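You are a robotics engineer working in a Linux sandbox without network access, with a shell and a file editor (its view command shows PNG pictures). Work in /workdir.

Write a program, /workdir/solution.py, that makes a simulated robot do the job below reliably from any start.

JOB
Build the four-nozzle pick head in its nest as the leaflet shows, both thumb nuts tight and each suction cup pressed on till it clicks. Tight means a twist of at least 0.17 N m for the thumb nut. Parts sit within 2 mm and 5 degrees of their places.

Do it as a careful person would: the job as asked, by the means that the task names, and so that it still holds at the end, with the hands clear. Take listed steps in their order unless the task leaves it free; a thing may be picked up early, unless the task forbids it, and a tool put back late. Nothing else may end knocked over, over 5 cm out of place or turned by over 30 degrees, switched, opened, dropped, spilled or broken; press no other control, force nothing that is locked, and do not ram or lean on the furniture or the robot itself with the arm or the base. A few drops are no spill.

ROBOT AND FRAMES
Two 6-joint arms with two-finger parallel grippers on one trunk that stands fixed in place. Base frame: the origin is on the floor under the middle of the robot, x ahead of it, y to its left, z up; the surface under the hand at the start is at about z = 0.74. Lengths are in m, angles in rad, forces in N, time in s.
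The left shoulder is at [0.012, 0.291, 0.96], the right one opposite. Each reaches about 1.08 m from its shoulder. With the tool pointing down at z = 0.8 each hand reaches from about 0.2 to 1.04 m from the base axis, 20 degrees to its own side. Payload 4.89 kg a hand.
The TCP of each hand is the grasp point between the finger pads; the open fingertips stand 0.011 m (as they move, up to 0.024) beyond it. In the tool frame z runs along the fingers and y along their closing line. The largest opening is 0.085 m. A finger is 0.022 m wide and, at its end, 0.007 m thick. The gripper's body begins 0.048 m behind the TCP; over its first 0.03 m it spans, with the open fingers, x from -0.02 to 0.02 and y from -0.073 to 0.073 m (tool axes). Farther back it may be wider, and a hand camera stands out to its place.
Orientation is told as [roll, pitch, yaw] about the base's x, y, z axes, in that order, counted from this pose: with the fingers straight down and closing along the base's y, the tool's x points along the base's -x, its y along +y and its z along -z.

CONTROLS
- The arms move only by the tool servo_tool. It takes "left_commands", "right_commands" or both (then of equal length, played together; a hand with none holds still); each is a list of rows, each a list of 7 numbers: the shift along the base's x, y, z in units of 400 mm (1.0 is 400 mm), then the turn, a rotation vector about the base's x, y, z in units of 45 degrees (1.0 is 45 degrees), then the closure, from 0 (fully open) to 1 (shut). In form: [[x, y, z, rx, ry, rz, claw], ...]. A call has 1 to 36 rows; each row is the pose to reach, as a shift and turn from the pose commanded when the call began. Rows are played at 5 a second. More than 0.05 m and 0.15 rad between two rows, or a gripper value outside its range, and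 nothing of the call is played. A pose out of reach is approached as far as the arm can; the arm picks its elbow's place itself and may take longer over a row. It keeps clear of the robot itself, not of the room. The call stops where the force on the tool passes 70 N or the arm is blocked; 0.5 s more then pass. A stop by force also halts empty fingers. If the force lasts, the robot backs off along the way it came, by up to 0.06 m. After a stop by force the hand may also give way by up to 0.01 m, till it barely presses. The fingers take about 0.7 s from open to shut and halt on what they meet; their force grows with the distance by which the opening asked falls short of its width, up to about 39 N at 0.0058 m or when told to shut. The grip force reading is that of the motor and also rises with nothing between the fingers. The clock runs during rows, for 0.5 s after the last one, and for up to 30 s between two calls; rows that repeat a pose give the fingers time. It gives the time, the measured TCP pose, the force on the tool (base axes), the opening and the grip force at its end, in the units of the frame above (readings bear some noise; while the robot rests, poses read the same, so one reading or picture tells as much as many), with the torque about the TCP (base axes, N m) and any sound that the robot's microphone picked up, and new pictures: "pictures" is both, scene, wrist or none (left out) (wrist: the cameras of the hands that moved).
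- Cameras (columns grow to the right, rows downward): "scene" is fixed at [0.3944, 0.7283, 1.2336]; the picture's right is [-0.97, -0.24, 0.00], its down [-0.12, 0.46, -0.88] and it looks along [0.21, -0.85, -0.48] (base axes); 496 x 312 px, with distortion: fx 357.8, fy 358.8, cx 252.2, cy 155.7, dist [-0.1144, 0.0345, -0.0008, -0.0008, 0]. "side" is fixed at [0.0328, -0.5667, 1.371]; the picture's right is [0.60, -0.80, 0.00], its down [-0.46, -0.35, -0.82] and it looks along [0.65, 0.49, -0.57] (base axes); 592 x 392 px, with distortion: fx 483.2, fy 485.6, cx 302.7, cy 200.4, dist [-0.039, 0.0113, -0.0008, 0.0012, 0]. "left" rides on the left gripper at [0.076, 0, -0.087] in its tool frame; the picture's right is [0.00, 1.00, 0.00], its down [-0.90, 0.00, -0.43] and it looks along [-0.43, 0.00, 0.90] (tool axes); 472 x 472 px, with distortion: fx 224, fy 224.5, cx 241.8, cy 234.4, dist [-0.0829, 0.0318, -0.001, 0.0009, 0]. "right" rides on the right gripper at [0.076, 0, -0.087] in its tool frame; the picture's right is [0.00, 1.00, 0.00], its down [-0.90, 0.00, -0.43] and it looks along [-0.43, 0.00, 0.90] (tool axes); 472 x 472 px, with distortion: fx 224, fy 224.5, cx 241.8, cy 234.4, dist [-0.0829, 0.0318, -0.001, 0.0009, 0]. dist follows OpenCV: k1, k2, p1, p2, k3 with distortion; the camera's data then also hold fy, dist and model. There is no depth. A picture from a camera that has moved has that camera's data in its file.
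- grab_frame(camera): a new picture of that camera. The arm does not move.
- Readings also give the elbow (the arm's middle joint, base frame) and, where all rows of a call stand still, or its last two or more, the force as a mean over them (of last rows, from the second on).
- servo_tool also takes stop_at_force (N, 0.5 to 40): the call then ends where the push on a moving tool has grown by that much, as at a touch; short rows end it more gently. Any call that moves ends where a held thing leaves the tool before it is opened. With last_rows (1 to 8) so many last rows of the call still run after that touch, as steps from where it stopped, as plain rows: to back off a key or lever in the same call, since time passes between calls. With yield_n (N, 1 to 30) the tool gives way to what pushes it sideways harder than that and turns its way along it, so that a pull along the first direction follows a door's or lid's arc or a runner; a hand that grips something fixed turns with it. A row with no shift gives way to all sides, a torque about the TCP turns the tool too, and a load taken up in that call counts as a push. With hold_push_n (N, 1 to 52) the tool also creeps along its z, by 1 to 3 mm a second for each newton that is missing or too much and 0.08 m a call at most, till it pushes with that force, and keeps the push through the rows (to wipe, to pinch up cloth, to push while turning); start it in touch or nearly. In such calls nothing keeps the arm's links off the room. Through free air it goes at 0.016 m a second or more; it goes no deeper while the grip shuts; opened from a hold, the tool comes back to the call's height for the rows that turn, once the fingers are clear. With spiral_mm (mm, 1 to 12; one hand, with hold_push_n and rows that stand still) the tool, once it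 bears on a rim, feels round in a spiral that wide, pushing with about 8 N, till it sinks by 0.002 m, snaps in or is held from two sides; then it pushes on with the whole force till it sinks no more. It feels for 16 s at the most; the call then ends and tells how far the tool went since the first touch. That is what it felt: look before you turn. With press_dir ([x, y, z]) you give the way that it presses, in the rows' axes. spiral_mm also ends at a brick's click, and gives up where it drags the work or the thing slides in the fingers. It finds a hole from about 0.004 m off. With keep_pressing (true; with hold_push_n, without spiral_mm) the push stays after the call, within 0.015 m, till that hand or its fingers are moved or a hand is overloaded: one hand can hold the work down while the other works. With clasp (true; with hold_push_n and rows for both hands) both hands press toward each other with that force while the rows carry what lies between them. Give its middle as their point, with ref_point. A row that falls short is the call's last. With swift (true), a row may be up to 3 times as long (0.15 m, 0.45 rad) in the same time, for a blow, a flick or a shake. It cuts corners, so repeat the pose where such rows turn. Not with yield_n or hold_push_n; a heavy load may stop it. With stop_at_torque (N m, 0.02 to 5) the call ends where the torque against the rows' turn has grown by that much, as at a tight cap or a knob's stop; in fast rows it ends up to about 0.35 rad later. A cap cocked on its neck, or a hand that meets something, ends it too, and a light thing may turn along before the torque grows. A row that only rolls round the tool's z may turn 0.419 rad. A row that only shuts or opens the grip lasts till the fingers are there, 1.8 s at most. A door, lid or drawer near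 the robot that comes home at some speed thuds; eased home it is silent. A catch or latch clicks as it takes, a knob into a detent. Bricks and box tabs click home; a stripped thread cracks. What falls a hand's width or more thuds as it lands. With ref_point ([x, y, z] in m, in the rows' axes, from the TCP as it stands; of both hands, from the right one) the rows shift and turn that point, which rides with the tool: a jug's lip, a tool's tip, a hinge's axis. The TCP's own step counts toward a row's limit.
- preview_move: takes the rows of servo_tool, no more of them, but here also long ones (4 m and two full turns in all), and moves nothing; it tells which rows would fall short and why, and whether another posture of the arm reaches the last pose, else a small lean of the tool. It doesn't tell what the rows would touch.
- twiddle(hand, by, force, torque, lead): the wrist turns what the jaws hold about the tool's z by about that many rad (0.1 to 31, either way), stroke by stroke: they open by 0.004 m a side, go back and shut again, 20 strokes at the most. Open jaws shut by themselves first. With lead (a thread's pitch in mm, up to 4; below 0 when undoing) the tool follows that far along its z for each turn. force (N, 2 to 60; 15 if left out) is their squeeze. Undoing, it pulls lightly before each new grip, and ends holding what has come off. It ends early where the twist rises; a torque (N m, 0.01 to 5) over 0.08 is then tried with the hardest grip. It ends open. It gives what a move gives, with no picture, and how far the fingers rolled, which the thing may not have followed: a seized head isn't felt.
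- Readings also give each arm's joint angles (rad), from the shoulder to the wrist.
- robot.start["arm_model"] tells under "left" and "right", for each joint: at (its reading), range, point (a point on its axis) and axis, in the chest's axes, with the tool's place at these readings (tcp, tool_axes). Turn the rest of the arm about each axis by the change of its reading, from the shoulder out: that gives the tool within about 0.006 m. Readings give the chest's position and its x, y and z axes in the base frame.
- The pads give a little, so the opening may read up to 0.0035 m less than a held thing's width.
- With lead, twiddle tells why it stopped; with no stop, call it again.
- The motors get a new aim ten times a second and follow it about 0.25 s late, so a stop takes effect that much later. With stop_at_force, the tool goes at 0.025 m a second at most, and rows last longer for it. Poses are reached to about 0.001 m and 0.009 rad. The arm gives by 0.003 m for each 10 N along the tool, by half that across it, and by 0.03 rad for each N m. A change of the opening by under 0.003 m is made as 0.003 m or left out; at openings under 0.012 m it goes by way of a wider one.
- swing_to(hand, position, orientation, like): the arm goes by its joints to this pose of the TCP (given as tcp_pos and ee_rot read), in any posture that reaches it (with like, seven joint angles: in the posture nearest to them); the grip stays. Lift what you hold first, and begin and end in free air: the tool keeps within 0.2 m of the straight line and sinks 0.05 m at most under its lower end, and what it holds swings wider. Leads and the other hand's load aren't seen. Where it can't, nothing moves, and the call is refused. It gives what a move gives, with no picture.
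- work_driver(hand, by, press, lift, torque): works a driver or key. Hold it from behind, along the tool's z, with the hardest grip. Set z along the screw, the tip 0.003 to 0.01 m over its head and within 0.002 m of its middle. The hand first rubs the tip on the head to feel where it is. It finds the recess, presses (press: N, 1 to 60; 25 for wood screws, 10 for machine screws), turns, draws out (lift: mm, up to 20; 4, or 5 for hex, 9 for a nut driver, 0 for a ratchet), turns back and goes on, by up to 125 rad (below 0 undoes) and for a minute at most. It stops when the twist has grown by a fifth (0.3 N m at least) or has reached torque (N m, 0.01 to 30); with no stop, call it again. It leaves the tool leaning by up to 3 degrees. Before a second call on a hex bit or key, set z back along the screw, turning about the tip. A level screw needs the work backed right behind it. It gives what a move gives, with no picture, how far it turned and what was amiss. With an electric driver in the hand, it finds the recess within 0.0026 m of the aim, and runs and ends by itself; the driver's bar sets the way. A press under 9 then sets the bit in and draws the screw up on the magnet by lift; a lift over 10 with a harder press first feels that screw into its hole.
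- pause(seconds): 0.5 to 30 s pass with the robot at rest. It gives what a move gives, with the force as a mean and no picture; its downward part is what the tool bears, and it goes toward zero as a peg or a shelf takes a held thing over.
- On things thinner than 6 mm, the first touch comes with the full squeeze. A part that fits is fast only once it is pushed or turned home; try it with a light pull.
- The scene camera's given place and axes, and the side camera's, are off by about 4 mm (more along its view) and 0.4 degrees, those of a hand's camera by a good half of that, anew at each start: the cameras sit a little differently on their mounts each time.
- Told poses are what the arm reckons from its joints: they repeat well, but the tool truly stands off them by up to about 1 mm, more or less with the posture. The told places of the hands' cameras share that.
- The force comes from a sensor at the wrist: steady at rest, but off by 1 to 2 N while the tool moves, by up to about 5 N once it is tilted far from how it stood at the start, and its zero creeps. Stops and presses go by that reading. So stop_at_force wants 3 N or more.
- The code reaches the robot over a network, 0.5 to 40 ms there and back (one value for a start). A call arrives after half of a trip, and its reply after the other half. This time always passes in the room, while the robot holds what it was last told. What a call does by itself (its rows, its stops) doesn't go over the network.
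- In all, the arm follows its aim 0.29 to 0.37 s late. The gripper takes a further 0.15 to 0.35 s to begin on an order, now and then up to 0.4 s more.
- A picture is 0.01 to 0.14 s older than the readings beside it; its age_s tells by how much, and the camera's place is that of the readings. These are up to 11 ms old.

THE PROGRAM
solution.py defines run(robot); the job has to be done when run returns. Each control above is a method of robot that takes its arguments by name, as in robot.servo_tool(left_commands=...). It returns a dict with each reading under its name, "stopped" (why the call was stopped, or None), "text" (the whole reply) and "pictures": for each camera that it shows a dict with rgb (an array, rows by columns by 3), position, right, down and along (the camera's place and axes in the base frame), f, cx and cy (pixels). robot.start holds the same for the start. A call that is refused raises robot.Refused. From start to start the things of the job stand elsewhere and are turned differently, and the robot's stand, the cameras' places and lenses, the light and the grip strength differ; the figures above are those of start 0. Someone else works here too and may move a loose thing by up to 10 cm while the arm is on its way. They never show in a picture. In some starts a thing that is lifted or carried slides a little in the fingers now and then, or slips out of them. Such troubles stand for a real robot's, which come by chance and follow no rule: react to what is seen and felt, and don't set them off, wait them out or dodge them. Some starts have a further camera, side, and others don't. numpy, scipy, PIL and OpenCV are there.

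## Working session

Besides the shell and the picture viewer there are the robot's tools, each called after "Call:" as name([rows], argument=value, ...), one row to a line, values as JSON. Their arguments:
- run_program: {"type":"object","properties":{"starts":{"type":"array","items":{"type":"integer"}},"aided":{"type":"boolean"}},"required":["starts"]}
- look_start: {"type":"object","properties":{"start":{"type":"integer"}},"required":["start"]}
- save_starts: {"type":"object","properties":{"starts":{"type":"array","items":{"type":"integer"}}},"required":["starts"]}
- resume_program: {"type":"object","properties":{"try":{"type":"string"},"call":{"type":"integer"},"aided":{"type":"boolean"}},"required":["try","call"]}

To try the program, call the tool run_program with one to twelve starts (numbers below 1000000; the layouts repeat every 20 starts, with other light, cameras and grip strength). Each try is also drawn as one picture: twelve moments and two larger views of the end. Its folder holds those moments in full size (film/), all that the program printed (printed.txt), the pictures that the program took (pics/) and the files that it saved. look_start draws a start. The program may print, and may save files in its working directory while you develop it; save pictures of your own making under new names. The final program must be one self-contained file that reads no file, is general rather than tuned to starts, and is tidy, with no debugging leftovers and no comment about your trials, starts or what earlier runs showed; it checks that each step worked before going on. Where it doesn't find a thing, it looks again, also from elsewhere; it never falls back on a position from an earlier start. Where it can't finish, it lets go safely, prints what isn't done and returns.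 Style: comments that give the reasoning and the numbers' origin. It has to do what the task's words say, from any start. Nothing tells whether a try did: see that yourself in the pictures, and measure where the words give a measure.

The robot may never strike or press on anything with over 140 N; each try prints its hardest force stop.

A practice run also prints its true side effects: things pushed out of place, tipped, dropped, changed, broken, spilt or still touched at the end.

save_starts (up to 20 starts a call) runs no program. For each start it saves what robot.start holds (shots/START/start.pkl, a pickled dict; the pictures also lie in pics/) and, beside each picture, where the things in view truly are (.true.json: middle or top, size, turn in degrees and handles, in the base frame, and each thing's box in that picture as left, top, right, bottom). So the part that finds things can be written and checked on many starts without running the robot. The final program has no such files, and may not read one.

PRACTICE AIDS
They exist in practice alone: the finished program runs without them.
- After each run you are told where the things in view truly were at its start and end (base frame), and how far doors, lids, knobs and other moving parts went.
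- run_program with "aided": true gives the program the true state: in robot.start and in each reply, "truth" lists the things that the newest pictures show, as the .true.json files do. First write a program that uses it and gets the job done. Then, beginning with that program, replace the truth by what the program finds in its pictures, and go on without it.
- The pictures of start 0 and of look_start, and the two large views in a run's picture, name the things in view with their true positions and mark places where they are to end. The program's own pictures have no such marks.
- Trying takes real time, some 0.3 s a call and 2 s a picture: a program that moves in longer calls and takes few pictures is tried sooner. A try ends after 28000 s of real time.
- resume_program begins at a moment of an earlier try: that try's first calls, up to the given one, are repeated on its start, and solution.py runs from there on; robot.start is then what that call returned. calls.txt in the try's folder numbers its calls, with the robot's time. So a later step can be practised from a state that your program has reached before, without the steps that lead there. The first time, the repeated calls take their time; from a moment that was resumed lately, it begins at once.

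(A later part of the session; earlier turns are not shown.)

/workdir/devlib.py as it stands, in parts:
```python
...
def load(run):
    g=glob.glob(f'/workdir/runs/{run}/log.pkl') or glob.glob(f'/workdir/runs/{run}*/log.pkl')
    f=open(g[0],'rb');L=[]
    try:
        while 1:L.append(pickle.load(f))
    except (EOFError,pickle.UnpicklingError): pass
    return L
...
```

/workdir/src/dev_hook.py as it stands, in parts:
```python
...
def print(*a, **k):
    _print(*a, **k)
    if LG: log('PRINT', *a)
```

```bash
cd /workdir && cat src/65_plan.py src/70_survey.py
```

```text
# ---------------------------------------------------------------- choosing a grip

# In mm: the height on a part that the pads have to cover, the height that they have to stay above
# while it is fitted, its width there, and how far it goes from meeting its counterpart to its seat.
GRIPS = {kind: np.array(row) / 1000 for kind, row in {
    "block": (18, 9, 34, 6), "bush": (22, 17.5, 16, 14), "shaft": (53, 45, 8, 22), "sleeve": (26, 18, 14, 50),
    "bar": (6, 1.5, 26, 22), "nut": (11, 4, 24.5, 8), "black cup": (20, 6, 20, 9.5), "blue cup": (20, 6, 16, 9.5),
}.items()}
YAWS = np.arange(-12, 12) * np.pi / 12
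PAD = 0.011                 # half a finger's width
MAX_TILT = np.radians(57)   # beyond this the hand's body comes down on the bench


class Move:
    """One pick and place. The arm takes `thing` with the tool at `grip`, holds it as `load` (its pose
    in the tool frame), and leaves it as `target` with the tool turned to `axes`."""

    def __init__(self, arm, thing, grip, load, width, opening):
        self.arm, self.thing, self.grip, self.load = arm, thing, grip, load
        self.width, self.opening = width, opening
        self.target = self.axes = None

    release = property(lambda self: (self.target.pos - self.axes @ self.load.pos, self.axes))


def holds(thing, lay):
    """The ways to take a thing with a level closing line, as rows: the thing (a sleeve either way
    round), the tool's yaw, the turn about the closing line that stands it up or lays it down, the
    point that the pads cover, how far the fingertips may pass that point, and the width."""
    cover, above, width, _ = GRIPS[thing.kind]
    if not thing.round:
        # A grip off the middle lets the block's weight turn it in the fingers; the bar is light.
        shifts = (0, 0.012, -0.012) if thing.kind == "block" else (0, 0.026, -0.026, 0.05, -0.05)
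        # If it lies askew, the tool leans with its length and the jaws square it up across.
        slope = -np.arcsin(thing.axes[2, 0])
        axes = turn(UP * thing.yaw) @ turn([0.0, slope, 0.0])
        part = Thing(thing.kind, thing.world(UP * cover) - axes[:, 2] * cover, axes)
        return [(part, thing.yaw + half, sign * slope, part.world([x, 0, cover]), cover - above, width)
                for x in shifts for half, sign in ((0, 1), (np.pi, -1))]
    rows = []
    for part in (thing, thing.flipped())[:1 + (thing.kind == "sleeve" and thing.lying)]:
        lean, toward = np.arccos(np.clip(part.axis[2], -1, 1)), np.arctan2(part.axis[1], part.axis[0])
        # A part on its head is taken by what is then its upper end.
        point = part.world(UP * (cover if lean < 2.0 else 0.0045))
        flat = np.pi / 2 if lay else 0.0
        rows += [(part, yaw + half, sign * (lean - flat), point, cover - above, width)
                 for yaw in ([toward] if part.lying else YAWS) for half, sign in ((0, 1), (np.pi, -1))
                 if sign > 0 or not part.upright]
    if lay and abs(thing.axis[2]) < 0.25:
        # End to end, for a part that lies in a pocket or against something.
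        rows += [(thing, toward + side, 0.0, thing.middle + UP * 0.003, 0.009, HEIGHT[thing.kind])
                 for side in (np.pi / 2, -np.pi / 2)]
    return rows


def pad_place(limits, deepest):
    """Where the middle of the fingertips should be, along the tool's x and z, from the point to be
    covered, and how far that point then is from the pad's edges. Each limit is a tilt of the tool
    and how far below the point the pads may reach at that tilt."""
    x = np.linspace(-0.008, 0.008, 33)
    z = np.min([(below - x * np.sin(-tilt) - PAD * abs(np.sin(tilt))) / np.cos(tilt) for tilt, below in limits], 0)
    z = np.minimum(z, deepest)
    inside = np.minimum(z, PAD - np.abs(x))
    best = np.argmax(np.minimum(inside, 0.005) + 0.1 * z - 0.05 * np.abs(x))
    return np.array([x[best], 0.0, z[best]]), inside[best]


def placed(load, axes, target):
    """Where a load ends when it is left at a target with the tool turned to `axes`."""
    thing = Thing(load.kind, target.pos, axes @ load.axes)
    thing.fitted = target.fitted
    if thing.round and not thing.upright:
        thing = resting(load.kind, target.pos, target.pos[2], thing.axis)
    return thing


def find_release(scene, move, yaw, tilt, targets, need):
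    """Sets the move's target and last pose to the first that leaves the hand `need` of room. At the
    pick head the fingers close across the block if they can, as its parts stand close together."""
    for target in targets:
        solids = scene.solids(target.pos, 0.3, [move.thing])
        across = sorted([target.yaw, target.yaw + np.pi], key=lambda y: abs(wrap(y - yaw)))
        others = sorted(YAWS[::2], key=lambda y: abs(wrap(y - yaw)))
        if move.load.round and not target.fitted:
            across = [yaw]
        for turned in across + others * (move.load.round and not (target.fitted and target.kind == "nut")):
            move.axes = tool_axes(turned, tilt)
            move.target = placed(move.load, move.axes, target)
            # A part is only laid down where, and so turned that, it can be stood up next.
            if scene.room(move.arm, move.release, move.opening, solids) >= need and (
                    move.target.upright or plan_move(scene, [move.arm], move.target, [target], need=0.004)):
                return True
    return False


def plan_move(scene, arms, thing, targets, lay=False, need=0.0012):
    """The plainest move of a thing to one of the targets that leaves `need` of room round the
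    fingers, or None. It ends upright, or lying with `lay`. The first arm is preferred."""
    cover, above, _, _ = GRIPS[thing.kind]
    goal = targets[0]
    options = []
    for part, yaw, over, point, deepest, width in holds(thing, lay):
        left_at = placed(Thing(part.kind, part.pos, tool_axes(yaw, over).T @ part.axes), tool_axes(yaw), goal)
        height = left_at.world(part.local(point))[2] - goal.pos[2]
        level = thing.foothold()[2] if thing.round else point[2] - cover
        below = height - (above if goal.fitted else 0.0015)
        for tilt in over / 2 + np.radians([0, 8, -8, 16, -16, 26, -26, 45, -45]):
            # A nut has to be held square for the wrist to screw it on.
            if max(abs(tilt), abs(tilt - over)) > MAX_TILT or (goal.fitted and goal.kind == "nut" and abs(tilt) + abs(over) > 0.01):
                continue
            for lift in (0.0015, 0.0045, 0.0072):
                tip, inside = pad_place([(tilt, point[2] - level - lift), (tilt - over, below)], deepest)
                if inside > 0.0022:
                    turned = abs(wrap(yaw - goal.yaw, np.pi)) if goal.fitted else abs(wrap(yaw))
                    cost = (3 * abs(tilt - over / 2) + 30 * lift - 400 * min(inside, 0.004) + 0.2 * turned
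                            + 20 * np.hypot(*part.local(point)[:2]))
                    options += [(cost + 0.4 * k + 0.05 * abs(wrap(yaw - np.arctan2(*-arm.aim_axes[1::-1, 0]))),
                                 arm, part, yaw, tilt, over, point, tip, width) for k, arm in enumerate(arms)]
    solids, tried, dead_ends = scene.solids(thing.middle, 0.3, [thing]), set(), set()
    for _, arm, part, yaw, tilt, over, point, tip, width in sorted(options, key=lambda option: option[0]):
        axes = tool_axes(yaw, tilt)
        pos = point + axes @ (tip - UP * tip_reach(width))
        load = Thing(part.kind, (part.pos - pos) @ axes, axes.T @ part.axes)
        held = (arm.side, *np.round(load.pos, 4), round(tilt - over, 2))
        if held in dead_ends or (held, yaw) in tried:
            continue
        tried.add((held, yaw))
        for opening in (width + 0.010, width + 0.006):
            if scene.room(arm, (pos, axes), opening, solids) >= need:
                move = Move(arm, thing, (pos, axes), load, width, opening)
                if find_release(scene, move, yaw, tilt - over, targets, min(need, 0.002)):
                    return move
                dead_ends.add(held)
                break
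    return None


def free_places(scene, arms, thing):
    """A few roomy places for a part on the open bench before the nest, which both arms reach. A
    shaft doesn't stand by itself, so its places are the rack's empty holes."""
    nest = scene.one("nest").pos
    grid = np.stack(np.meshgrid(np.arange(0.40, nest[0] + 0.1, 0.015), nest[1] + np.arange(-0.25, 0.25, 0.015), [BENCH]), -1)
    grid = grid.reshape(-1, 3)
    solids = scene.solids(nest, 1.0, [thing])
    places = []
    for axes in [np.eye(3)] if thing.round else [turn(UP * yaw) for yaw in (0, -np.pi / 2, -np.pi / 4, np.pi / 4)]:
        body = Thing(thing.kind, np.zeros(3), axes).corners()[::5] * [1, 1, 0]
        clear = np.minimum(distance_to(solids, grid[:, None] + body).min(1), scene.before_leaflet(grid) - 0.1)
        far = np.max([np.linalg.norm((grid - arm.base)[:, :2], axis=1) for arm in arms], 0)
        merit = np.minimum(clear, 0.06) - 0.06 * np.linalg.norm(grid - thing.middle, axis=1) - np.maximum(far - 0.72, 0) / 4
        for _ in range(4):
            best = merit.argmax()
            if clear[best] > 0.012:
                places.append((merit[best], Thing(thing.kind, grid[best], axes)))
            merit = np.where(np.linalg.norm(grid - grid[best], axis=1) < 0.05, -1, merit)
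    return [place for _, place in sorted(places, key=lambda row: -row[0])]


# ---------------------------------------------------------------- looking round

PARTS = {"bush": 4, "shaft": 4, "sleeve": 2, "nut": 2, "black cup": 2, "blue cup": 2}
FLAT_PARTS = ("shaft rack", "rack", "block", "bar")


class Watcher:
    """Moves the hands about and keeps the scene up to date from their cameras."""

    def __init__(self, robot):
        self.link = Link(robot)
        self.arms = [Arm(self.link, "left"), Arm(self.link, "right")]
        self.scene = Scene()
        self.area = None                    # the low and high corners of where the parts can be

    def arms_for(self, point):
        """Both arms, the nearer first; one that is out already saves parking it."""
        return sorted(self.arms, key=lambda arm: np.linalg.norm(point - arm.base) + 0.1 * self.parked(arm))

    def parked(self, arm):
        return arm.aim[0][1] * arm.sign > 0.54 and arm.aim[0][0] < 0.4

    def park(self, arm):
        if not self.parked(arm):
            arm.play(self.scene.route(arm, (np.array([0.36, 0.56 * arm.sign, 0.98]), tool_axes(0.0))))

    def go(self, arm, pose, load=None):
        """Takes a hand to a pose, with the other one out of its way."""
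        self.park(self.arms[arm is self.arms[0]])
        stopped = arm.play(self.scene.route(arm, pose, load))
        if stopped:
            raise Setback(f"the {arm.side} hand was stopped: {stopped}")

    def within_reach(self, arm, pose):
        """A pose for a picture, raised over what stands there and drawn toward the shoulder as needed."""
        pos, axes = pose
        while arm.posture(pos, axes)[0] < 0.02 and np.linalg.norm((pos - arm.base)[:2]) > 0.5:
            pos = pos + 0.01 * unit((arm.base - pos) * [1, 1, 0])
        if self.scene.leaflet:
            points = pos + hand_points(round(arm.gap * 1000), False)[0] @ axes.T
            pos = pos + UP * self.scene.lift_needed(points, self.scene.solids(pos, 0.13), 0.02)
        return pos, axes

    def peer(self, arm, point, height, back, side=0.0, tilt=0.0):
        """A view of a point from `back` before it; `side` swings the camera round it from the shoulder's side."""
        yaw = np.arctan2(*(point - arm.base)[1::-1]) + side
        self.go(arm, self.within_reach(arm, camera_at(point + UP * height - back * heading(yaw), yaw, tilt)))
        return look(arm)

    def look_down(self, places):
        """A view from each hand, with its camera at these places."""
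        move_both(self.arms, [self.within_reach(arm, camera_at(place, 0.0)) for arm, place in zip(self.arms, places)])
        return [look(arm) for arm in self.arms]

    def sweep(self, middle, height=1.02):
        """Sixteen views, two at a time, of the bench round the nest."""
        views, pairs = [], [(0.33, -0.11), (0.11, -0.33)]
        for ahead in (0.10, -0.03, -0.16, -0.27):
            for pair in pairs:
                views += self.look_down([[middle[0] + ahead, np.clip(middle[1], -0.08, 0.08) + y, height] for y in pair])
            pairs.reverse()
        return views

    def open_bench(self, points):
        """Leaves out the leaflet, whose drawings have the parts' colours."""
        x, y, _ = np.moveaxis(self.scene.leaflet.local(points), -1, 0)
        return (y < -0.004) | (np.abs(x) > 0.225 + 0.6 * y)

    def survey(self):
        """Finds the nest from high up and the rest from 0.28 m over the bench, and calibrates the
        cameras on the flat things."""
        scene = self.scene
        views = self.look_down([[0.60, 0.16, 1.12], [0.60, -0.16, 1.12]])
        x, y, _ = find_flat("nest", views, (0.4, -0.4), (0.9, 0.4), []).pos
        views += self.sweep((x, y))
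        self.area = np.array([x - 0.38, -0.56]), np.array([x + 0.24, 0.52])
        nest = find_flat("nest", views, (x - 0.1, y - 0.25), (x + 0.1, y + 0.25), [])
        scene.things, scene.leaflet = [nest], find_leaflet(views, nest)
        for kind in ("rack", "rack", "block", "bar"):
            scene.things.append(find_flat(kind, views, *self.area, scene.things, self.open_bench))
        max(scene.all("rack"), key=lambda t: t.pos[1]).kind = "shaft rack"
        nest.pos = nest.world([0, 0.002, 0])
        # Till the stock is taken, the hands keep clear of where the shafts may stand.
        scene.things += self.empty_holes()
        for arm in self.arms[::-1]:
            # Turning the hand about the nest tells a shift of the camera from one of the arm.
            outward = np.arctan2(*(nest.pos - arm.base)[1::-1])
            views += [self.peer(arm, nest.pos, 0.22, back, side, tilt) for back, side, tilt in
                      ((0.05, -1.7, 0.0), (0.12, -outward, -0.35), (0.0, -outward, 0.2), (0.05, 1.7, 0.0))]
        scene.things = scene.fixtures()
        calibrate(self.arms, scene.things, views)
        self.take_stock(views, *self.area)
        scene.note_strangers(Mosaic(views, BENCH + 0.01, (x - 0.38, -0.7), (x + 0.3, 0.6)))

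    def missing(self, kind):
        return PARTS.get(kind, 1) - len(self.scene.all(kind))

    def take_stock(self, views, low, high, sought=None):
        """Brings the loose things of an area up to date: drops what the views don't bear out, and
        looks there for all that is missing, with more pains for the kind that is sought."""
        scene = self.scene
        for thing in scene.loose(*PARTS, *FLAT_PARTS):
            inside = np.all((low < thing.middle[:2]) & (thing.middle[:2] < high))
            if inside and self.confirm(thing, best_views(views, thing.middle)) < 0.45:
                scene.things.remove(thing)
        for kind in FLAT_PARTS:
            if self.missing(kind):
                guess = find_flat(kind, views, low - 0.06, high + 0.06, scene.things, self.open_bench)
                thing = settle(guess, views, scene.fixtures())
                if thing.score > 0.45:
                    scene.things.append(thing)
        for shaft in self.empty_holes():
            if self.missing("shaft") and self.confirm(shaft, best_views(views, shaft.middle)) > 0.45:
                scene.things.append(shaft)
        wanted = {kind: self.missing(kind) for kind in PARTS}
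        if any(wanted.values()):
            scene.things += find_parts(wanted, views, low, high, scene, self.open_bench, sought)

    def empty_holes(self):
        """A shaft for each hole of the rack that none is known to stand in."""
        holes = [Thing("shaft", rack.world(hole)) for rack in self.scene.all("shaft rack") for hole in RACK_HOLES]
        return [hole for hole in holes if all(np.linalg.norm(hole.pos - t.pos) > 0.01 for t in self.scene.all("shaft"))]

    def confirm(self, thing, views, reaches=(4, 3, 2, 1.5)):
        """Mends a thing's place from fresh views and rates it there."""
        solids = solids_near([t for t in self.scene.fixtures() if t is not thing], thing.middle, 0.15)
        # A shaft's place follows better from its rack than from its own glinting outline.
        if views and not thing.racked:
            refine(thing, views, solids, FLAT if thing.lying or not thing.round else SLIDE, reaches)
        thing.score = rate(thing, views, solids)
        return thing.score

    def inspect(self, thing):
        """Takes a close look from two sides at a part that has fallen or is in doubt, and puts what
        it shows in the part's stead."""
        arm = self.arms_for(thing.middle)[0]
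        views = [self.peer(arm, thing.middle, 0.15, 0.035, side) for side in (-0.9, 0.9)]
        self.scene.things.remove(thing)
        found = identify([thing.kind], thing.middle, views, self.scene.fixtures(), first=thing)
        log('inspect', thing.kind, found.pos, found.axis, found.score)
        # Only the job's own parts are to be expected on its fixtures, where they also stand out less.
        on_fixture = distance_to(solids_near(self.scene.fixtures(), found.middle, 0.05), found.middle * [1, 1, 0]) < 0.01
        if found.score < (0.42 if on_fixture else 0.55):
            self.scene.refuted.append(thing.middle)
            return
        if found.kind == "bush" and not groove_on_top(found, views):
            found = found.flipped()
        found.views = views
        self.scene.things.append(found)

    def search(self, place, sought):
        """Looks again round a place; what is moved or falls stays within about 0.1 m."""
        arm = self.arms_for(place)[0]
        place = np.append(place[:2], BENCH)
        views = [self.peer(arm, place + 0.07 * heading(angle), 0.25, 0.03) for angle in np.pi * np.array([0.25, 0.75, 1.25, 1.75])]
        self.take_stock(views, place[:2] - 0.15, place[:2] + 0.15, sought)

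    def search_all(self, attempt, sought):
        """Looks over the whole bench, from other places at each attempt and farther afield."""
        for arm in self.arms:
            self.park(arm)
        views = self.sweep(self.scene.one("nest").pos[:2] + 0.04 * heading(2.1 * attempt)[:2], 1.02 + 0.02 * attempt)
        self.take_stock(views, self.area[0] - 0.03 * attempt, self.area[1] + 0.03 * attempt, sought)
```

```bash
cd /workdir && cat src/80_job.py src/dev_hook.py devlib.py exp8.py
```

```text
# ---------------------------------------------------------------- building the pick head

# The leaflet's steps in their order: the part, its place along the block and the height of its foot
# above the block's. Place 1 is at the left as seen from the nest's label.
STEPS = ([("block", 0.0, 0.0)] + [("bush", x, 0.010) for x in PITCHES] + [("shaft", x, 0.014) for x in PITCHES]
         + [("sleeve", x, 0.024) for x in STUDS] + [("bar", 0.0, 0.058)] + [("nut", x, 0.066) for x in STUDS]
         + [("black cup", x, 0.0705) for x in PITCHES[::2]] + [("blue cup", x, 0.0705) for x in PITCHES[1::2]])
NEST_FLOOR = 0.010
TOUCH = 5.0                 # N: well above the force sensor's error in motion
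SLIP = 0.008                # a part may hang this much lower in the fingers than it was taken
CUP_PUSH = 20.0             # N: a cup snaps on at 10 to 14
NUT_TORQUE = 0.25           # N m: the 0.17 asked for, with a margin
THREAD, CHAMFER = 0.0064, 0.0016    # a nut sinks over its stud's chamfer, then runs down the thread
DOWN = [0.0, 0.0, -1.0]
FASTENED = ("nut", "black cup", "blue cup")

# Where to feel for a hole, as shift and twist. The chamfers catch about 1 mm, so the rings overlap.
TAPS = ([(np.zeros(3), 0.0)] * 2 + [(0.0012 * heading(a), 0.0) for a in np.radians([0, 180, 60, 240, 120, 300])]
        + [(np.zeros(3), twist) for twist in (0.012, -0.012)]
        + [(0.0022 * heading(a), 0.0) for a in np.radians([30, 90, 150, 210, 270, 330])])


class Builder(Watcher):
    """Fits the parts one by one, and mends what goes wrong on the way."""

    def __init__(self, robot):
        super().__init__(robot)
        self.under_way = None               # the move that is begun and not yet checked

    # ---- taking a part

    def pick(self, move):
        arm, thing, (pos, axes) = move.arm, move.thing, move.grip
        self.under_way = move
        arm.set_gap(move.opening)
        lowest_pad = pos[2] + axes[2, 2] * tip_reach(move.width) - abs(axes[2, 0]) * PAD
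        top = thing.solids()[:, 6].max() if thing.round else thing.pos[2] + HEIGHT[thing.kind]
        self.go(arm, (pos + UP * (top + 0.012 - lowest_pad), axes))
        # A last look from just above, as someone may have moved it meanwhile.
        view, planned = look(arm), thing.copy()
        self.confirm(thing, [view] + thing.views)
        seen = self.confirm(thing.copy(), [view], ())
        log('hover', thing.kind, arm.side, (thing.middle - planned.middle) * 1000, seen)
        if seen < 0.3 or np.linalg.norm(thing.middle - planned.middle) > 0.004:
            raise Setback(f"the {thing.kind} is not where it was")
        pos, axes = thing.world(planned.local(pos)), thing.axes @ planned.axes.T @ axes
        arm.move(pos, axes, stop_at_force=TOUCH)
        if arm.pos[2] > pos[2] + 0.002:
            raise Setback(f"the fingers met something at the {thing.kind}")
        arm.set_gap(0.0)
        log('grip', (arm.pos - pos) * 1000, arm.gap * 1000)
        # The pads give up to 3.5 mm, and a cup's rubber gives too.
        if not move.width - 0.0055 < arm.gap < move.width + 0.003:
            self.let_go(move)
            raise Setback(f"the fingers missed the {thing.kind}")
        # The jaws centre the part between them; along the pads it stays where it stood.
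        move.load.pos += (pos - arm.pos) @ axes * [1, 0, 1]
        self.scene.things.remove(thing)

    def holding(self, move):
        return move.arm.closure == 1 and move.arm.gap > 0.55 * move.width

    def check_held(self, move):
        if not self.holding(move):
            raise Setback(f"the {move.load.kind} slipped out of the fingers")

    # ---- leaving it

    def deliver(self, move):
        arm, target = move.arm, move.target
        entry = GRIPS[target.kind][3] if target.fitted else RACK_DEPTH * target.racked
        self.go(arm, (move.release[0] + UP * (entry + 0.012), move.axes), move.load)
        self.check_held(move)
        if target.fitted and target.kind == "nut":
            self.lower(move, CHAMFER, THREAD)
            self.screw_on(move)
        elif target.fitted and "cup" in target.kind:
            self.press_on(move)
        else:
            self.lower(move, entry)
        self.let_go(move)
        self.check_placed(move)
        self.under_way = None

    def tap(self, move, taps, height=0.0):
        """Lowers the part till it bears, at one place after another round its own. Yields each time
        how far it still is from `height` above its seat."""
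        arm, (seat, axes) = move.arm, move.release
        for k, (shift, twist) in enumerate(taps):
            place, turned = seat + shift + UP * (height - 0.003), turn(UP * twist) @ axes
            lifted = arm.aim[0] + UP * 0.003
            across = [(lifted, arm.aim_axes)] + [(np.append(place[:2], lifted[2]), turned)] * 2
            arm.play(across * (k > 0) + [(place, turned)], free=False, stop_at_force=TOUCH)
            log('tap', (arm.pos - seat) * 1000, arm.force, arm.link.reply['stopped'])
            self.check_held(move)
            yield arm.pos[2] - seat[2] - height

    def lower(self, move, entry, height=0.0):
        """Lets the part sink by `entry` into its hole, or stands it on the bench. As it may have slid
        in the fingers, it also counts as in where it sinks below the rim felt beside that place."""
        rim = entry
        for short in self.tap(move, TAPS if entry else TAPS[:1], height):
            if short < SLIP and (short < rim - 0.45 * entry or not entry):
                return
            rim = max(rim, short)
        if not move.target.fitted:
            self.scene.avoid(move.target.middle)
        raise Setback(f"the {move.load.kind} did not go home")

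    def press_on(self, move):
        """Presses a cup over its shaft's tip till it is heard to snap."""
        arm = move.arm
        for _ in self.tap(move, TAPS[:8]):
            arm.stay(8, hold_push_n=CUP_PUSH, press_dir=DOWN)
            log('press', (arm.pos - move.release[0]) * 1000, arm.force, self.link.heard("snap"), self.link.reply['stopped'])
            snapped = self.link.heard("snap", "click")
            arm.shift(UP * (0.001 if snapped else 0.004), free=False)
            if snapped:
                return
        raise Setback(f"the {move.load.kind} did not click")

    def twiddle(self, arm, **options):
        """Returns how far the fingers rolled and what was told."""
        text = self.link.call("twiddle", hand=arm.side, force=15, **options)["text"]
        arm.take_over()
        log('twiddle', arm.pos * 1000, arm.gap, text[text.find('fingers rolled'):])
        return float((re.findall(r"fingers rolled: (-?[\d.]+)", text) or [0])[0]), text

    def screw_on(self, move):
        """Runs the nut down its 1 mm thread, which takes about 38 rad, and tightens it."""
        arm, seat = move.arm, move.release[0]
        total, tight = 0.0, False
        while total < 90 and not tight:
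            rolled, text = self.twiddle(arm, by=20, torque=NUT_TORQUE, lead=1.0)
            total, tight = total + max(rolled, 1.0), "rose to the torque" in text
            if "hold nothing" in text:
                raise Setback("the nut fell off its stud")
            if not tight:
                # 5 mm above the plain grip the pads still cover the knurl and sweep over the next shaft.
                arm.move(seat + UP * 0.005, free=False, stop_at_force=TOUCH)
        if tight and total > 28:
            return
        # It bound early or never took the thread: undo it, which ends with the nut in the fingers.
        for _ in range(5):
            self.twiddle(arm, by=-20, torque=2 * NUT_TORQUE, lead=-1.0)
            if arm.gap < move.width + 0.003:
                arm.set_gap(0.0)
                break
        raise Setback("the nut did not run down and come tight")

    def let_go(self, move):
        if move.arm.closure == 1:
            move.arm.set_gap(max(move.opening, move.arm.gap + 0.005))

    def check_placed(self, move):
        """Lifts the hand off the part and makes sure from a picture that it is where it belongs. Nuts
        and cups have proved that already, by the torque and the snap."""
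        arm, target = move.arm, move.target
        arm.shift(UP * max(target.round * (target.solids()[:, 6].max() + 0.03 - arm.aim[0][2]), 0.03), 0.6)
        self.scene.things.append(target)
        if not target.fitted:
            there = self.confirm(target, [look(arm)]) > 0.45
            log('placed', target.kind, target.pos, target.score)
        elif target.kind in FASTENED:
            there = True
        else:
            view = look(arm)
            if target.kind in ("block", "bush", "shaft"):
                self.follow_block(view, 1.0 if target.kind == "block" else 0.5)
            there = self.rise_of(target, [view]) == 0
        if not there:
            self.scene.things.remove(target)
            raise Setback(f"the {target.kind} is not plain to see in its place")

    def follow_block(self, view, share):
        """The block has some play in the nest, and the arm stands up to 1 mm off its readings, so the
        head's place is kept up to date from the views taken right over it."""
        block, head = self.scene.one("block"), [t for t in self.scene.things if t.fitted]
        solids = solids_near([t for t in self.scene.things if t is not block], block.pos, 0.15)
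        shift = np.clip(refine(block.copy(), [view], solids, SLIDE).pos - block.pos, -0.001, 0.001)
        log('follow', shift * 1000)
        for thing in head:
            thing.pos = thing.pos + share * shift

    def rise_of(self, part, views):
        """How far above its seat the views show a part, or None if they don't show it."""
        solids = solids_near([t for t in self.scene.things if t is not part], part.middle, 0.12)
        rises = np.arange(0.004 * (part.kind in FASTENED), GRIPS[part.kind][3] + 0.002, 0.002)
        scores = np.array([rate(Thing(part.kind, part.pos + UP * rise, part.axes), views, solids) for rise in rises])
        log('seated', part.kind, np.round(scores, 2)[:10])
        # A slim part looks much the same a little higher, so the seat has the benefit of the doubt.
        best = np.argmax(scores - 0.15 * (rises > 0))
        return rises[best] if scores[best] > 0.4 else None

    # ---- getting parts ready

    def plan(self, things, targets, lay=False):
        """A move of any of these things: a roomy one if there is one, else a tight one."""
        for need in (0.004, 0.0012):
            for thing in things:
                move = plan_move(self.scene, self.arms_for((2 * thing.middle + targets[0].pos) / 3), thing, targets, lay, need)
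                if move:
                    return move
        return None

    def places_for(self, thing, lay=False):
        return self.empty_holes() if thing.kind == "shaft" and not lay else free_places(self.scene, self.arms, thing)

    def in_doubt(self, thing):
        return thing.round and not (thing.views or thing.racked) and (thing.score < SURE or not thing.upright)

    def set_aside(self, thing, spared=()):
        """Gets a thing one move nearer to standing free: stands it on a free place, or lays it there,
        or takes away its nearest neighbour."""
        if self.in_doubt(thing):
            return self.inspect(thing)
        for lay in (False, True)[:1 + (thing.round and not thing.upright)]:
            places = self.places_for(thing, lay)
            move = places and self.plan([thing], places, lay)
            if move:
                log('ASIDE', thing.kind, thing.pos, thing.axis, '->', move.target.pos, move.target.axis)
                self.pick(move)
                return self.deliver(move)
        near = self.near(thing, 0.05, spared)
        if not near:
            self.search(thing.middle, thing.kind)
            raise Setback(f"there is no way to take the {thing.kind}")
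        return self.set_aside(near[0], (*spared, thing))

    def near(self, thing, margin, spared=()):
        """The loose small parts within a margin of a thing's footprint, nearest first."""
        rows = [(distance_to(thing.solids(), t.corners() * [1, 1, 0]).min(), t) for t in self.scene.loose(*ROUND)
                if t is not thing and t not in spared and not t.racked]
        return [t for distance, t in sorted(rows, key=lambda row: row[0]) if distance < margin]

    def advance(self, goal):
        """Does the next thing toward having a part fitted at a goal."""
        parts = sorted(self.scene.loose(goal.kind),
                       key=lambda t: (self.in_doubt(t), not t.upright, np.linalg.norm(t.middle - goal.pos)))
        in_the_way = self.near(goal, 0.004) + (self.near(parts[0], 0.001) if not goal.round else [])
        if in_the_way:
            return self.set_aside(in_the_way[0])
        # A fallen shaft can't be stood on the bench first, so it may go straight in.
        move = self.plan([t for t in parts if not self.in_doubt(t) and (t.axis[2] > 0.999 or t.kind == "shaft")], [goal])
        if not move:
            return self.set_aside(parts[0])
        self.pick(move)
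        return self.deliver(move)

    # ---- mending

    def put_down(self, move):
        """Leaves what the hand still holds on a free place. Returns whether that was possible."""
        yaw, tilt = np.arctan2(*-move.axes[1::-1, 0]), np.arcsin(-move.axes[2, 0])
        for targets in (self.places_for(move.thing), free_places(self.scene, self.arms, move.thing)):
            if find_release(self.scene, move, yaw, tilt, targets, 0.002):
                self.deliver(move)
                return True
        return False

    def find_at_seat(self, arm, part):
        """Looks from two sides whether a part is in its place after all, or stands on top of it."""
        rise = self.rise_of(part, [self.peer(arm, part.middle, 0.13, 0.09, side) for side in (-0.6, 0.6)])
        if rise is not None:
            part.fitted, part.pos, part.score = rise == 0, part.pos + UP * rise, 1.0
            self.scene.things.append(part)
        return rise is not None

    def recover(self, move):
        """After a setback: frees the hand, then looks where it went wrong, and all over if need be."""
        if self.holding(move) and self.put_down(move):
            return
        self.let_go(move)
        arm, kind, place = move.arm, move.load.kind, move.arm.pos
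        over_seat = move.target.fitted and np.linalg.norm((place - move.release[0])[:2]) < 0.03
        if not (over_seat and self.missing(kind) and self.find_at_seat(arm, move.target)):
            self.search(place, kind)
        self.under_way = None
        if self.missing(kind):
            self.search_all(0, kind)

    def fit(self, kind, x, z):
        """Carries out one step of the leaflet. Returns whether it is done."""
        nest, setbacks, sweeps = self.scene.one("nest"), 0, 0
        for _ in range(50):
            foot = nest.world(UP * NEST_FLOOR) if kind == "block" else self.scene.one("block").pos
            goal = Thing(kind, foot + nest.axes @ [x, 0, z], nest.axes)
            goal.fitted = True
            if any(t.fitted and np.linalg.norm(t.pos - goal.pos) < 0.005 for t in self.scene.all(kind)):
                return True
            if setbacks > 8 or (sweeps == 3 and not self.under_way and not self.scene.loose(kind)):
                break
            try:
                if self.under_way:
                    self.recover(self.under_way)
                elif self.scene.loose(kind):
                    self.advance(goal)
                else:
                    sweeps += 1
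                    self.search_all(sweeps, kind)
            except Setback as setback:
                print(f"{setback}; trying again")
                setbacks += 1
        return False

    def withdraw(self):
        for arm in self.arms:
            self.park(arm)


# ---- development only
import pickle, time, os, sys, glob
class Logged:
    def __init__(s, robot):
        global LG; LG = s
        s._r = robot; s.start = robot.start; s.Refused = robot.Refused; s.n = 0
        s.f = open('log.pkl', 'wb'); pickle.dump(('start', {}, robot.start), s.f)
    def __getattr__(s, name):
        def f(**kw):
            o = getattr(s._r, name)(**kw); s.n += 1
            pickle.dump((name, kw, o), s.f); s.f.flush()
            return o
        return f
def show(a, tag=''):
    o = a.link.reply
    print('%-8s #%d' % (tag, a.link.robot.n), 'p', (a.pos * 1000).round(1), 'F', a.force.round(1), 'T', a.read('wrist_torque').round(2), 'gap %.1f' % (a.gap * 1000), a.read('gripper_force'), o['stopped'] or '', o.get('sound') or '')
def keep(job):
    d = dict(arms=[{k: v for k, v in a.__dict__.items() if k != 'link'} for a in job.arms], area=job.area,
             things=[dict(t.__dict__, views=[]) for t in job.scene.things], leaflet=job.scene.leaflet.__dict__, strange=job.scene.strange)
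    pickle.dump(d, open('state_%d.pkl' % job.link.robot.n, 'wb')); return job.link.robot.n
def restore(job, run, n):
    d = pickle.load(open('/workdir/runs/%s/state_%d.pkl' % (run, n), 'rb'))
    for a, x in zip(job.arms, d['arms']): a.__dict__.update(x)
    def mk(x):
        t = Thing(x['kind'], x['pos']); t.__dict__.update(x); return t
    job.area = d['area']; job.scene.things = [mk(x) for x in d['things']]; job.scene.leaflet = mk(d['leaflet']); job.scene.strange = d['strange']
    job.link.robot.n = n
np.set_printoptions(suppress=True, linewidth=170, precision=4)

LG = None
def log(*a):
    def f(x):
        if isinstance(x, np.ndarray): return '[' + ' '.join('%.3f' % v if np.abs(x).max() < 1.05 and False else '%.4g' % round(v, 3) for v in x) + ']'
        if isinstance(x, (float, np.floating)): return '%.3g' % x
        return str(x).replace('\n', ' / ').replace("; the commanded pose now lies on the row's line, as far along as the tool got", '').replace('the force on the tool changed by as much as was asked', 'touch')[:260]
    with open('dev.txt', 'a') as o: o.write('#%d %.0fs ' % (LG.n if LG else 0, time.process_time()) + ' '.join(map(f, a)) + '\n')
_print = print
def print(*a, **k):
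    _print(*a, **k)
    if LG: log('PRINT', *a)
import pickle,numpy as np,cv2,glob,json,types,os
def load(run):
    g=glob.glob(f'/workdir/runs/{run}/log.pkl') or glob.glob(f'/workdir/runs/{run}*/log.pkl')
    f=open(g[0],'rb');L=[]
    try:
        while 1:L.append(pickle.load(f))
    except (EOFError,pickle.UnpicklingError): pass
    return L
def lib():
    m=types.ModuleType('sol')
    for f in sorted(glob.glob('/workdir/src/[0-9]*.py')): exec(compile(open(f).read(),f,'exec'),m.__dict__)
    return m
def replay(S,run,upto=None):
    """-> link, arms, views rebuilt from a log"""
    L=load(run); rob=types.SimpleNamespace(start=L[0][2]); link=S.Link(rob)
    arms={s:S.Arm(link,s) for s in('left','right')}; views=[]
    for i,(n,kw,o) in enumerate(L[1:upto],1):
        if 'clock' in o: link.reply=o
        if n=='grab_frame' and kw['camera'] in arms:
            v=S.View(arms[kw['camera']],o['pictures'][kw['camera']]); v.call=i; views.append(v)
    for v in views: v.refresh()
    return link,arms,views
def truth(s):
    th={}
    for f in glob.glob(f'/workdir/shots/{s%20}/pics/*.true.json'):
        for t in json.load(open(f))['things']: th[(t['name'],tuple(t['centre']))]=t
    return [th[k] for k in sorted(th)]
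def tile(ims,cols):
    h=max(i.shape[0] for i in ims);w=max(i.shape[1] for i in ims)
    ims=[i if i.ndim==3 else np.dstack([i]*3) for i in ims]
    ims=[cv2.copyMakeBorder(np.clip(i,0,255).astype('u1'),0,h-i.shape[0]+2,0,w-i.shape[1]+2,0) for i in ims]
    while len(ims)%cols: ims.append(np.zeros_like(ims[0]))
    return np.vstack([np.hstack(ims[i:i+cols]) for i in range(0,len(ims),cols)])
def save(name,rgb): cv2.imwrite('/workdir/v/'+name,np.clip(rgb,0,255).astype('u1')[...,::-1])
np.set_printoptions(suppress=True,linewidth=170,precision=4)
def scene(S,s):
    link,arms,views=replay(S,f'006_start{s}'); th,cal=pickle.load(open(f'/workdir/v/cal{s}.pkl','rb'))
    for a,(m,o) in zip(arms.values(),cal): a.mount,a.offset=m,o
    for v in views: v.refresh()
    return link,arms,views,[S.Thing(*t) for t in th]
def crop(S,v,c,h=0.03,n=200,things=()):
    u=v.project(c); k=v.scale(c)*h*2/n
    M=np.array([[k,0,u[0]-k*n/2],[0,k,u[1]-k*n/2]])
    im=cv2.warpAffine(v.rgb.astype('f4'),M,(n,n),flags=cv2.INTER_CUBIC|cv2.WARP_INVERSE_MAP); im=np.clip(im*150/np.median(v.rgb[...,1][v.clear>0]),0,255).astype('u1').copy()
    for t in things:
        for p in (v.project(t.outline(v)[0])-u)/k+n/2: cv2.circle(im,(int(p[0]*16),int(p[1]*16)),12,(0,255,0),-1,cv2.LINE_AA,4)
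    return im
def at(S,run,call):
    """job as it was at the last saved state before call, plus view(c) for the log's pictures"""
    L=load(run); d=f'/workdir/runs/{run}'
    n=max(k for k in (int(f.split('_')[-1][:-4]) for f in glob.glob(d+'/state_*.pkl')) if k<=call)
    st=pickle.load(open(f'{d}/state_{n}.pkl','rb')); S.log=lambda *a:None; S.keep=lambda j:0
    job=S.Builder(types.SimpleNamespace(start=L[0][2]))
    for a,x in zip(job.arms,st['arms']): a.__dict__.update(x)
    def mk(x):
        t=S.Thing(x['kind'],x['pos']); t.__dict__.update(x); return t
    job.area=st['area']; job.scene.things=[mk(x) for x in st['things']]; job.scene.leaflet=mk(st['leaflet']); job.scene.strange=st['strange']
    def view(c):
        k=c
        while 'clock' not in L[k][2]: k-=1
        job.link.reply=L[k][2]; cam=L[c][1]['camera']; v=S.View(job.arms[cam=='right'],L[c][2]['pictures'][cam]); v.call=c; return v
    def views(lo,hi): return [view(c) for c in range(lo,min(hi+1,len(L))) if L[c][0]=='grab_frame']
    return job,views,L
class Rob:
    def __init__(s,run):
        s.f=open(f'/workdir/runs/{run}/log.pkl','rb'); s.start=pickle.load(s.f)[2]
    def __getattr__(s,n):
        def f(**kw):
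            m,k,o=pickle.load(s.f); assert m==n,(m,n); return o
        return f
def surveyed(S,run):
    """job after calibration (before the parts are sought) and the survey's views"""
    S.log=lambda *a:None; job=S.Builder(Rob(run)); got=[]
    class Stop(Exception): pass
    def ts(views,*a): got.append(views); raise Stop
    job.take_stock=ts
    try: job.survey()
    except Stop: pass
    del job.take_stock
    return job,got[0]
def run(robot):
    job = Builder(Logged(robot)); start = int(re.findall(r'start(\d+)', os.getcwd())[0]); rng = np.random.default_rng(start)
    job.survey(); sc = job.scene; nest = sc.one('nest')
    log('survey', *['%s %.2f' % (t.kind[:3], t.score) for t in job.scene.things])
    todo = [('shaft', PITCHES[i], .014) for i in range(4)] + [('nut', STUDS[0], .066), ('blue cup', 0.013, .07), ('bar', 0, .058), ('block', 0, 0)]
    for kind, x, z in todo:
        try:
            keep(job)
            goal = Thing(kind, nest.world([x, 0, NEST_FLOOR + z]), nest.axes); goal.fitted = True
            parts = [t for t in sc.loose(kind) if t.upright]; rng.shuffle(parts)
            move = job.plan(parts, [goal])
            if not move: continue
            job.pick(move); arm = move.arm
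            poses = sc.route(arm, (move.release[0] + UP * (GRIPS[kind][3] + 0.012), move.axes), move.load)
            poses = [pose for a, b in zip([arm.aim] + poses, poses) for pose in arm.split(a, b)]
            k = min(rng.integers(3, 10), len(poses) - 1); poses = poses[:k + 3]
            rows = arm.rows(poses)
            for r in rows[arm.side + '_commands'][k:]: r[6] = float(1 - (move.width + 0.012) / FULL_GAP)
            job.link.call('servo_tool', **rows); arm.take_over()
            place = np.append(poses[k][0][:2], BENCH); n = job.link.robot.n
            views = [job.peer(arm, place + 0.07 * heading(angle), 0.25, 0.03) for angle in np.pi * np.array([0.25, 0.75, 1.25, 1.75])]
            log('DROP', kind, k, place, n, job.link.robot.n)
        except Setback as e: log('setback', e)
    print('done')
```

```bash
cd /workdir && ls runs | tail -30; grep -h DROP runs/015_start41/dev.txt; cat t16.py; cat pc.py; python3 - <<'E'
from devlib import *
L=load('015_start41')
for i,(n,kw,o) in enumerate(L):
    if n=='grab_frame' and 'truth' in o and i>100:
        print(i,o['truth'][:3] if isinstance(o['truth'],list) else o['truth']); break
E
```

```text
007_start9
008_start9
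009_start9
010_start9
011_start9
012_start9
013_start0
013_start1
013_start15
013_start9
014_start1009
014_start1011
014_start1012
014_start1017
014_start1018
014_start1019
014_start22
014_start27
014_start30
014_start33
014_start35
014_start36
015_start41
015_start44
015_start47
015_start52
015_start56
015_start57
015_start58
015_start65
#63 13s DROP shaft 8 [0.614 0.168 0.74] 55 63
#77 13s DROP shaft 8 [0.612 0.121 0.74] 69 77
#91 13s DROP shaft 8 [0.605 0.028 0.74] 83 91
#105 14s DROP shaft 4 [0.625 0.196 0.74] 97 105
#119 14s DROP nut 6 [0.605 0.117 0.74] 111 119
#133 15s DROP blue cup 6 [0.605 0.027 0.74] 125 133
#147 15s DROP bar 8 [0.584 0.062 0.74] 139 147
#161 15s DROP block 7 [0.605 0.04 0.74] 153 161
# every drop: hand place, where things truly went
from devlib import *
import re,sys
for run in sys.argv[1:]:
    L=load(run); lines=open(f'runs/{run}/dev.txt').read().split('\n'); kind=None
    def tr(lo,hi):
        d={}
        for c in range(lo,min(hi,len(L))):
            t=L[c][2].get('truth')
            if L[c][0]=='grab_frame' and isinstance(t,list):
                for x in t: d[x.get('id') or (x['name'],tuple(np.round(x['centre'],2)))]=x
        return list(d.values())
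    for i,l in enumerate(lines):
        m=re.match(r'#(\d+) \d+s hover (.*?) (left|right)',l)
        if m: kind,side,c0=m[2],m[3],int(m[1])
        m=re.match(r'#(\d+) \d+s PRINT (sabotage|.*left the tool|.*slipped)',l)
        if m:
            c=int(m[1]); p=np.array(L[c][2][side+'_tcp_pos']); p0=np.array(L[c0-1][2][side+'_tcp_pos'])
            before=tr(max(c-60,0),c); after=tr(c,c+16); key={'block':'block','bar':'bar'}.get(kind,kind.split()[-1])
            new=[x for x in after if key in x['name'] and np.hypot(*(np.array(x['centre'])-p)[:2])<0.2]
            new=[x for x in new if all(np.linalg.norm(np.subtract(x['centre'],y['centre']))>0.002 for y in before if y['name']==x['name'])] or new
            new=sorted(new,key=lambda x:np.hypot(*(np.array(x['centre'])-p)[:2]))[:1]
            print(run[4:],c,kind,'SAB' if 'sab' in m[2] else re.findall(r'row \d+',l),'z%.0f went %.0f'%(p[2]*1000-740,1000*np.hypot(*(p-p0)[:2])),[(x['centre'],'d%.0f'%(1000*np.hypot(*(np.array(x['centre'])-p)[:2])),x.get('tilt')) for x in new])
print(L[60][2].get('truth') and L[60][2]['truth'][0], [o['truth'][0] for n,k,o in L[1:6] if n=='grab_frame'][0])
# pc.py half n cols  run:lo-hi:x,y,z ...  -> v/a.png crops round a point
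from devlib import *
import sys
S=lib(); ims=[]
for a in sys.argv[4:]:
    run,r,p=a.split(':'); lo,hi=map(int,r.split('-')); job,views,L=at(S,run,lo); p=np.array(list(map(float,p.split(','))))
    for v in views(lo,hi):
        if v.sees(p) or lo==hi:
            im=crop(S,v,p,float(sys.argv[1]),int(sys.argv[2])); cv2.putText(im,'%s %d'%(run[9:],v.call),(4,14),0,0.45,(255,255,0),1); ims.append(im)
    del L
save('a.png',tile(ims,int(sys.argv[3])))
101 [{'name': 'manifold block', 'centre': [0.722, 0.112, 0.777], 'size': [0.186, 0.034, 0.074], 'yaw': 68.0, 'tilt': 0, 'foot_top_z': [0.74, 0.814]}, {'name': 'guide bush', 'centre': [0.537, 0.278, 0.753], 'size': [0.016, 0.016, 0.026], 'yaw': -136.0, 'tilt': 0, 'foot_top_z': [0.74, 0.766]}, {'name': 'nozzle shaft', 'centre': [0.647, 0.178, 0.749], 'size': [0.015, 0.015, 0.066], 'yaw': 91.0, 'tilt': 81, 'foot_top_z': [0.735, 0.763]}]
```

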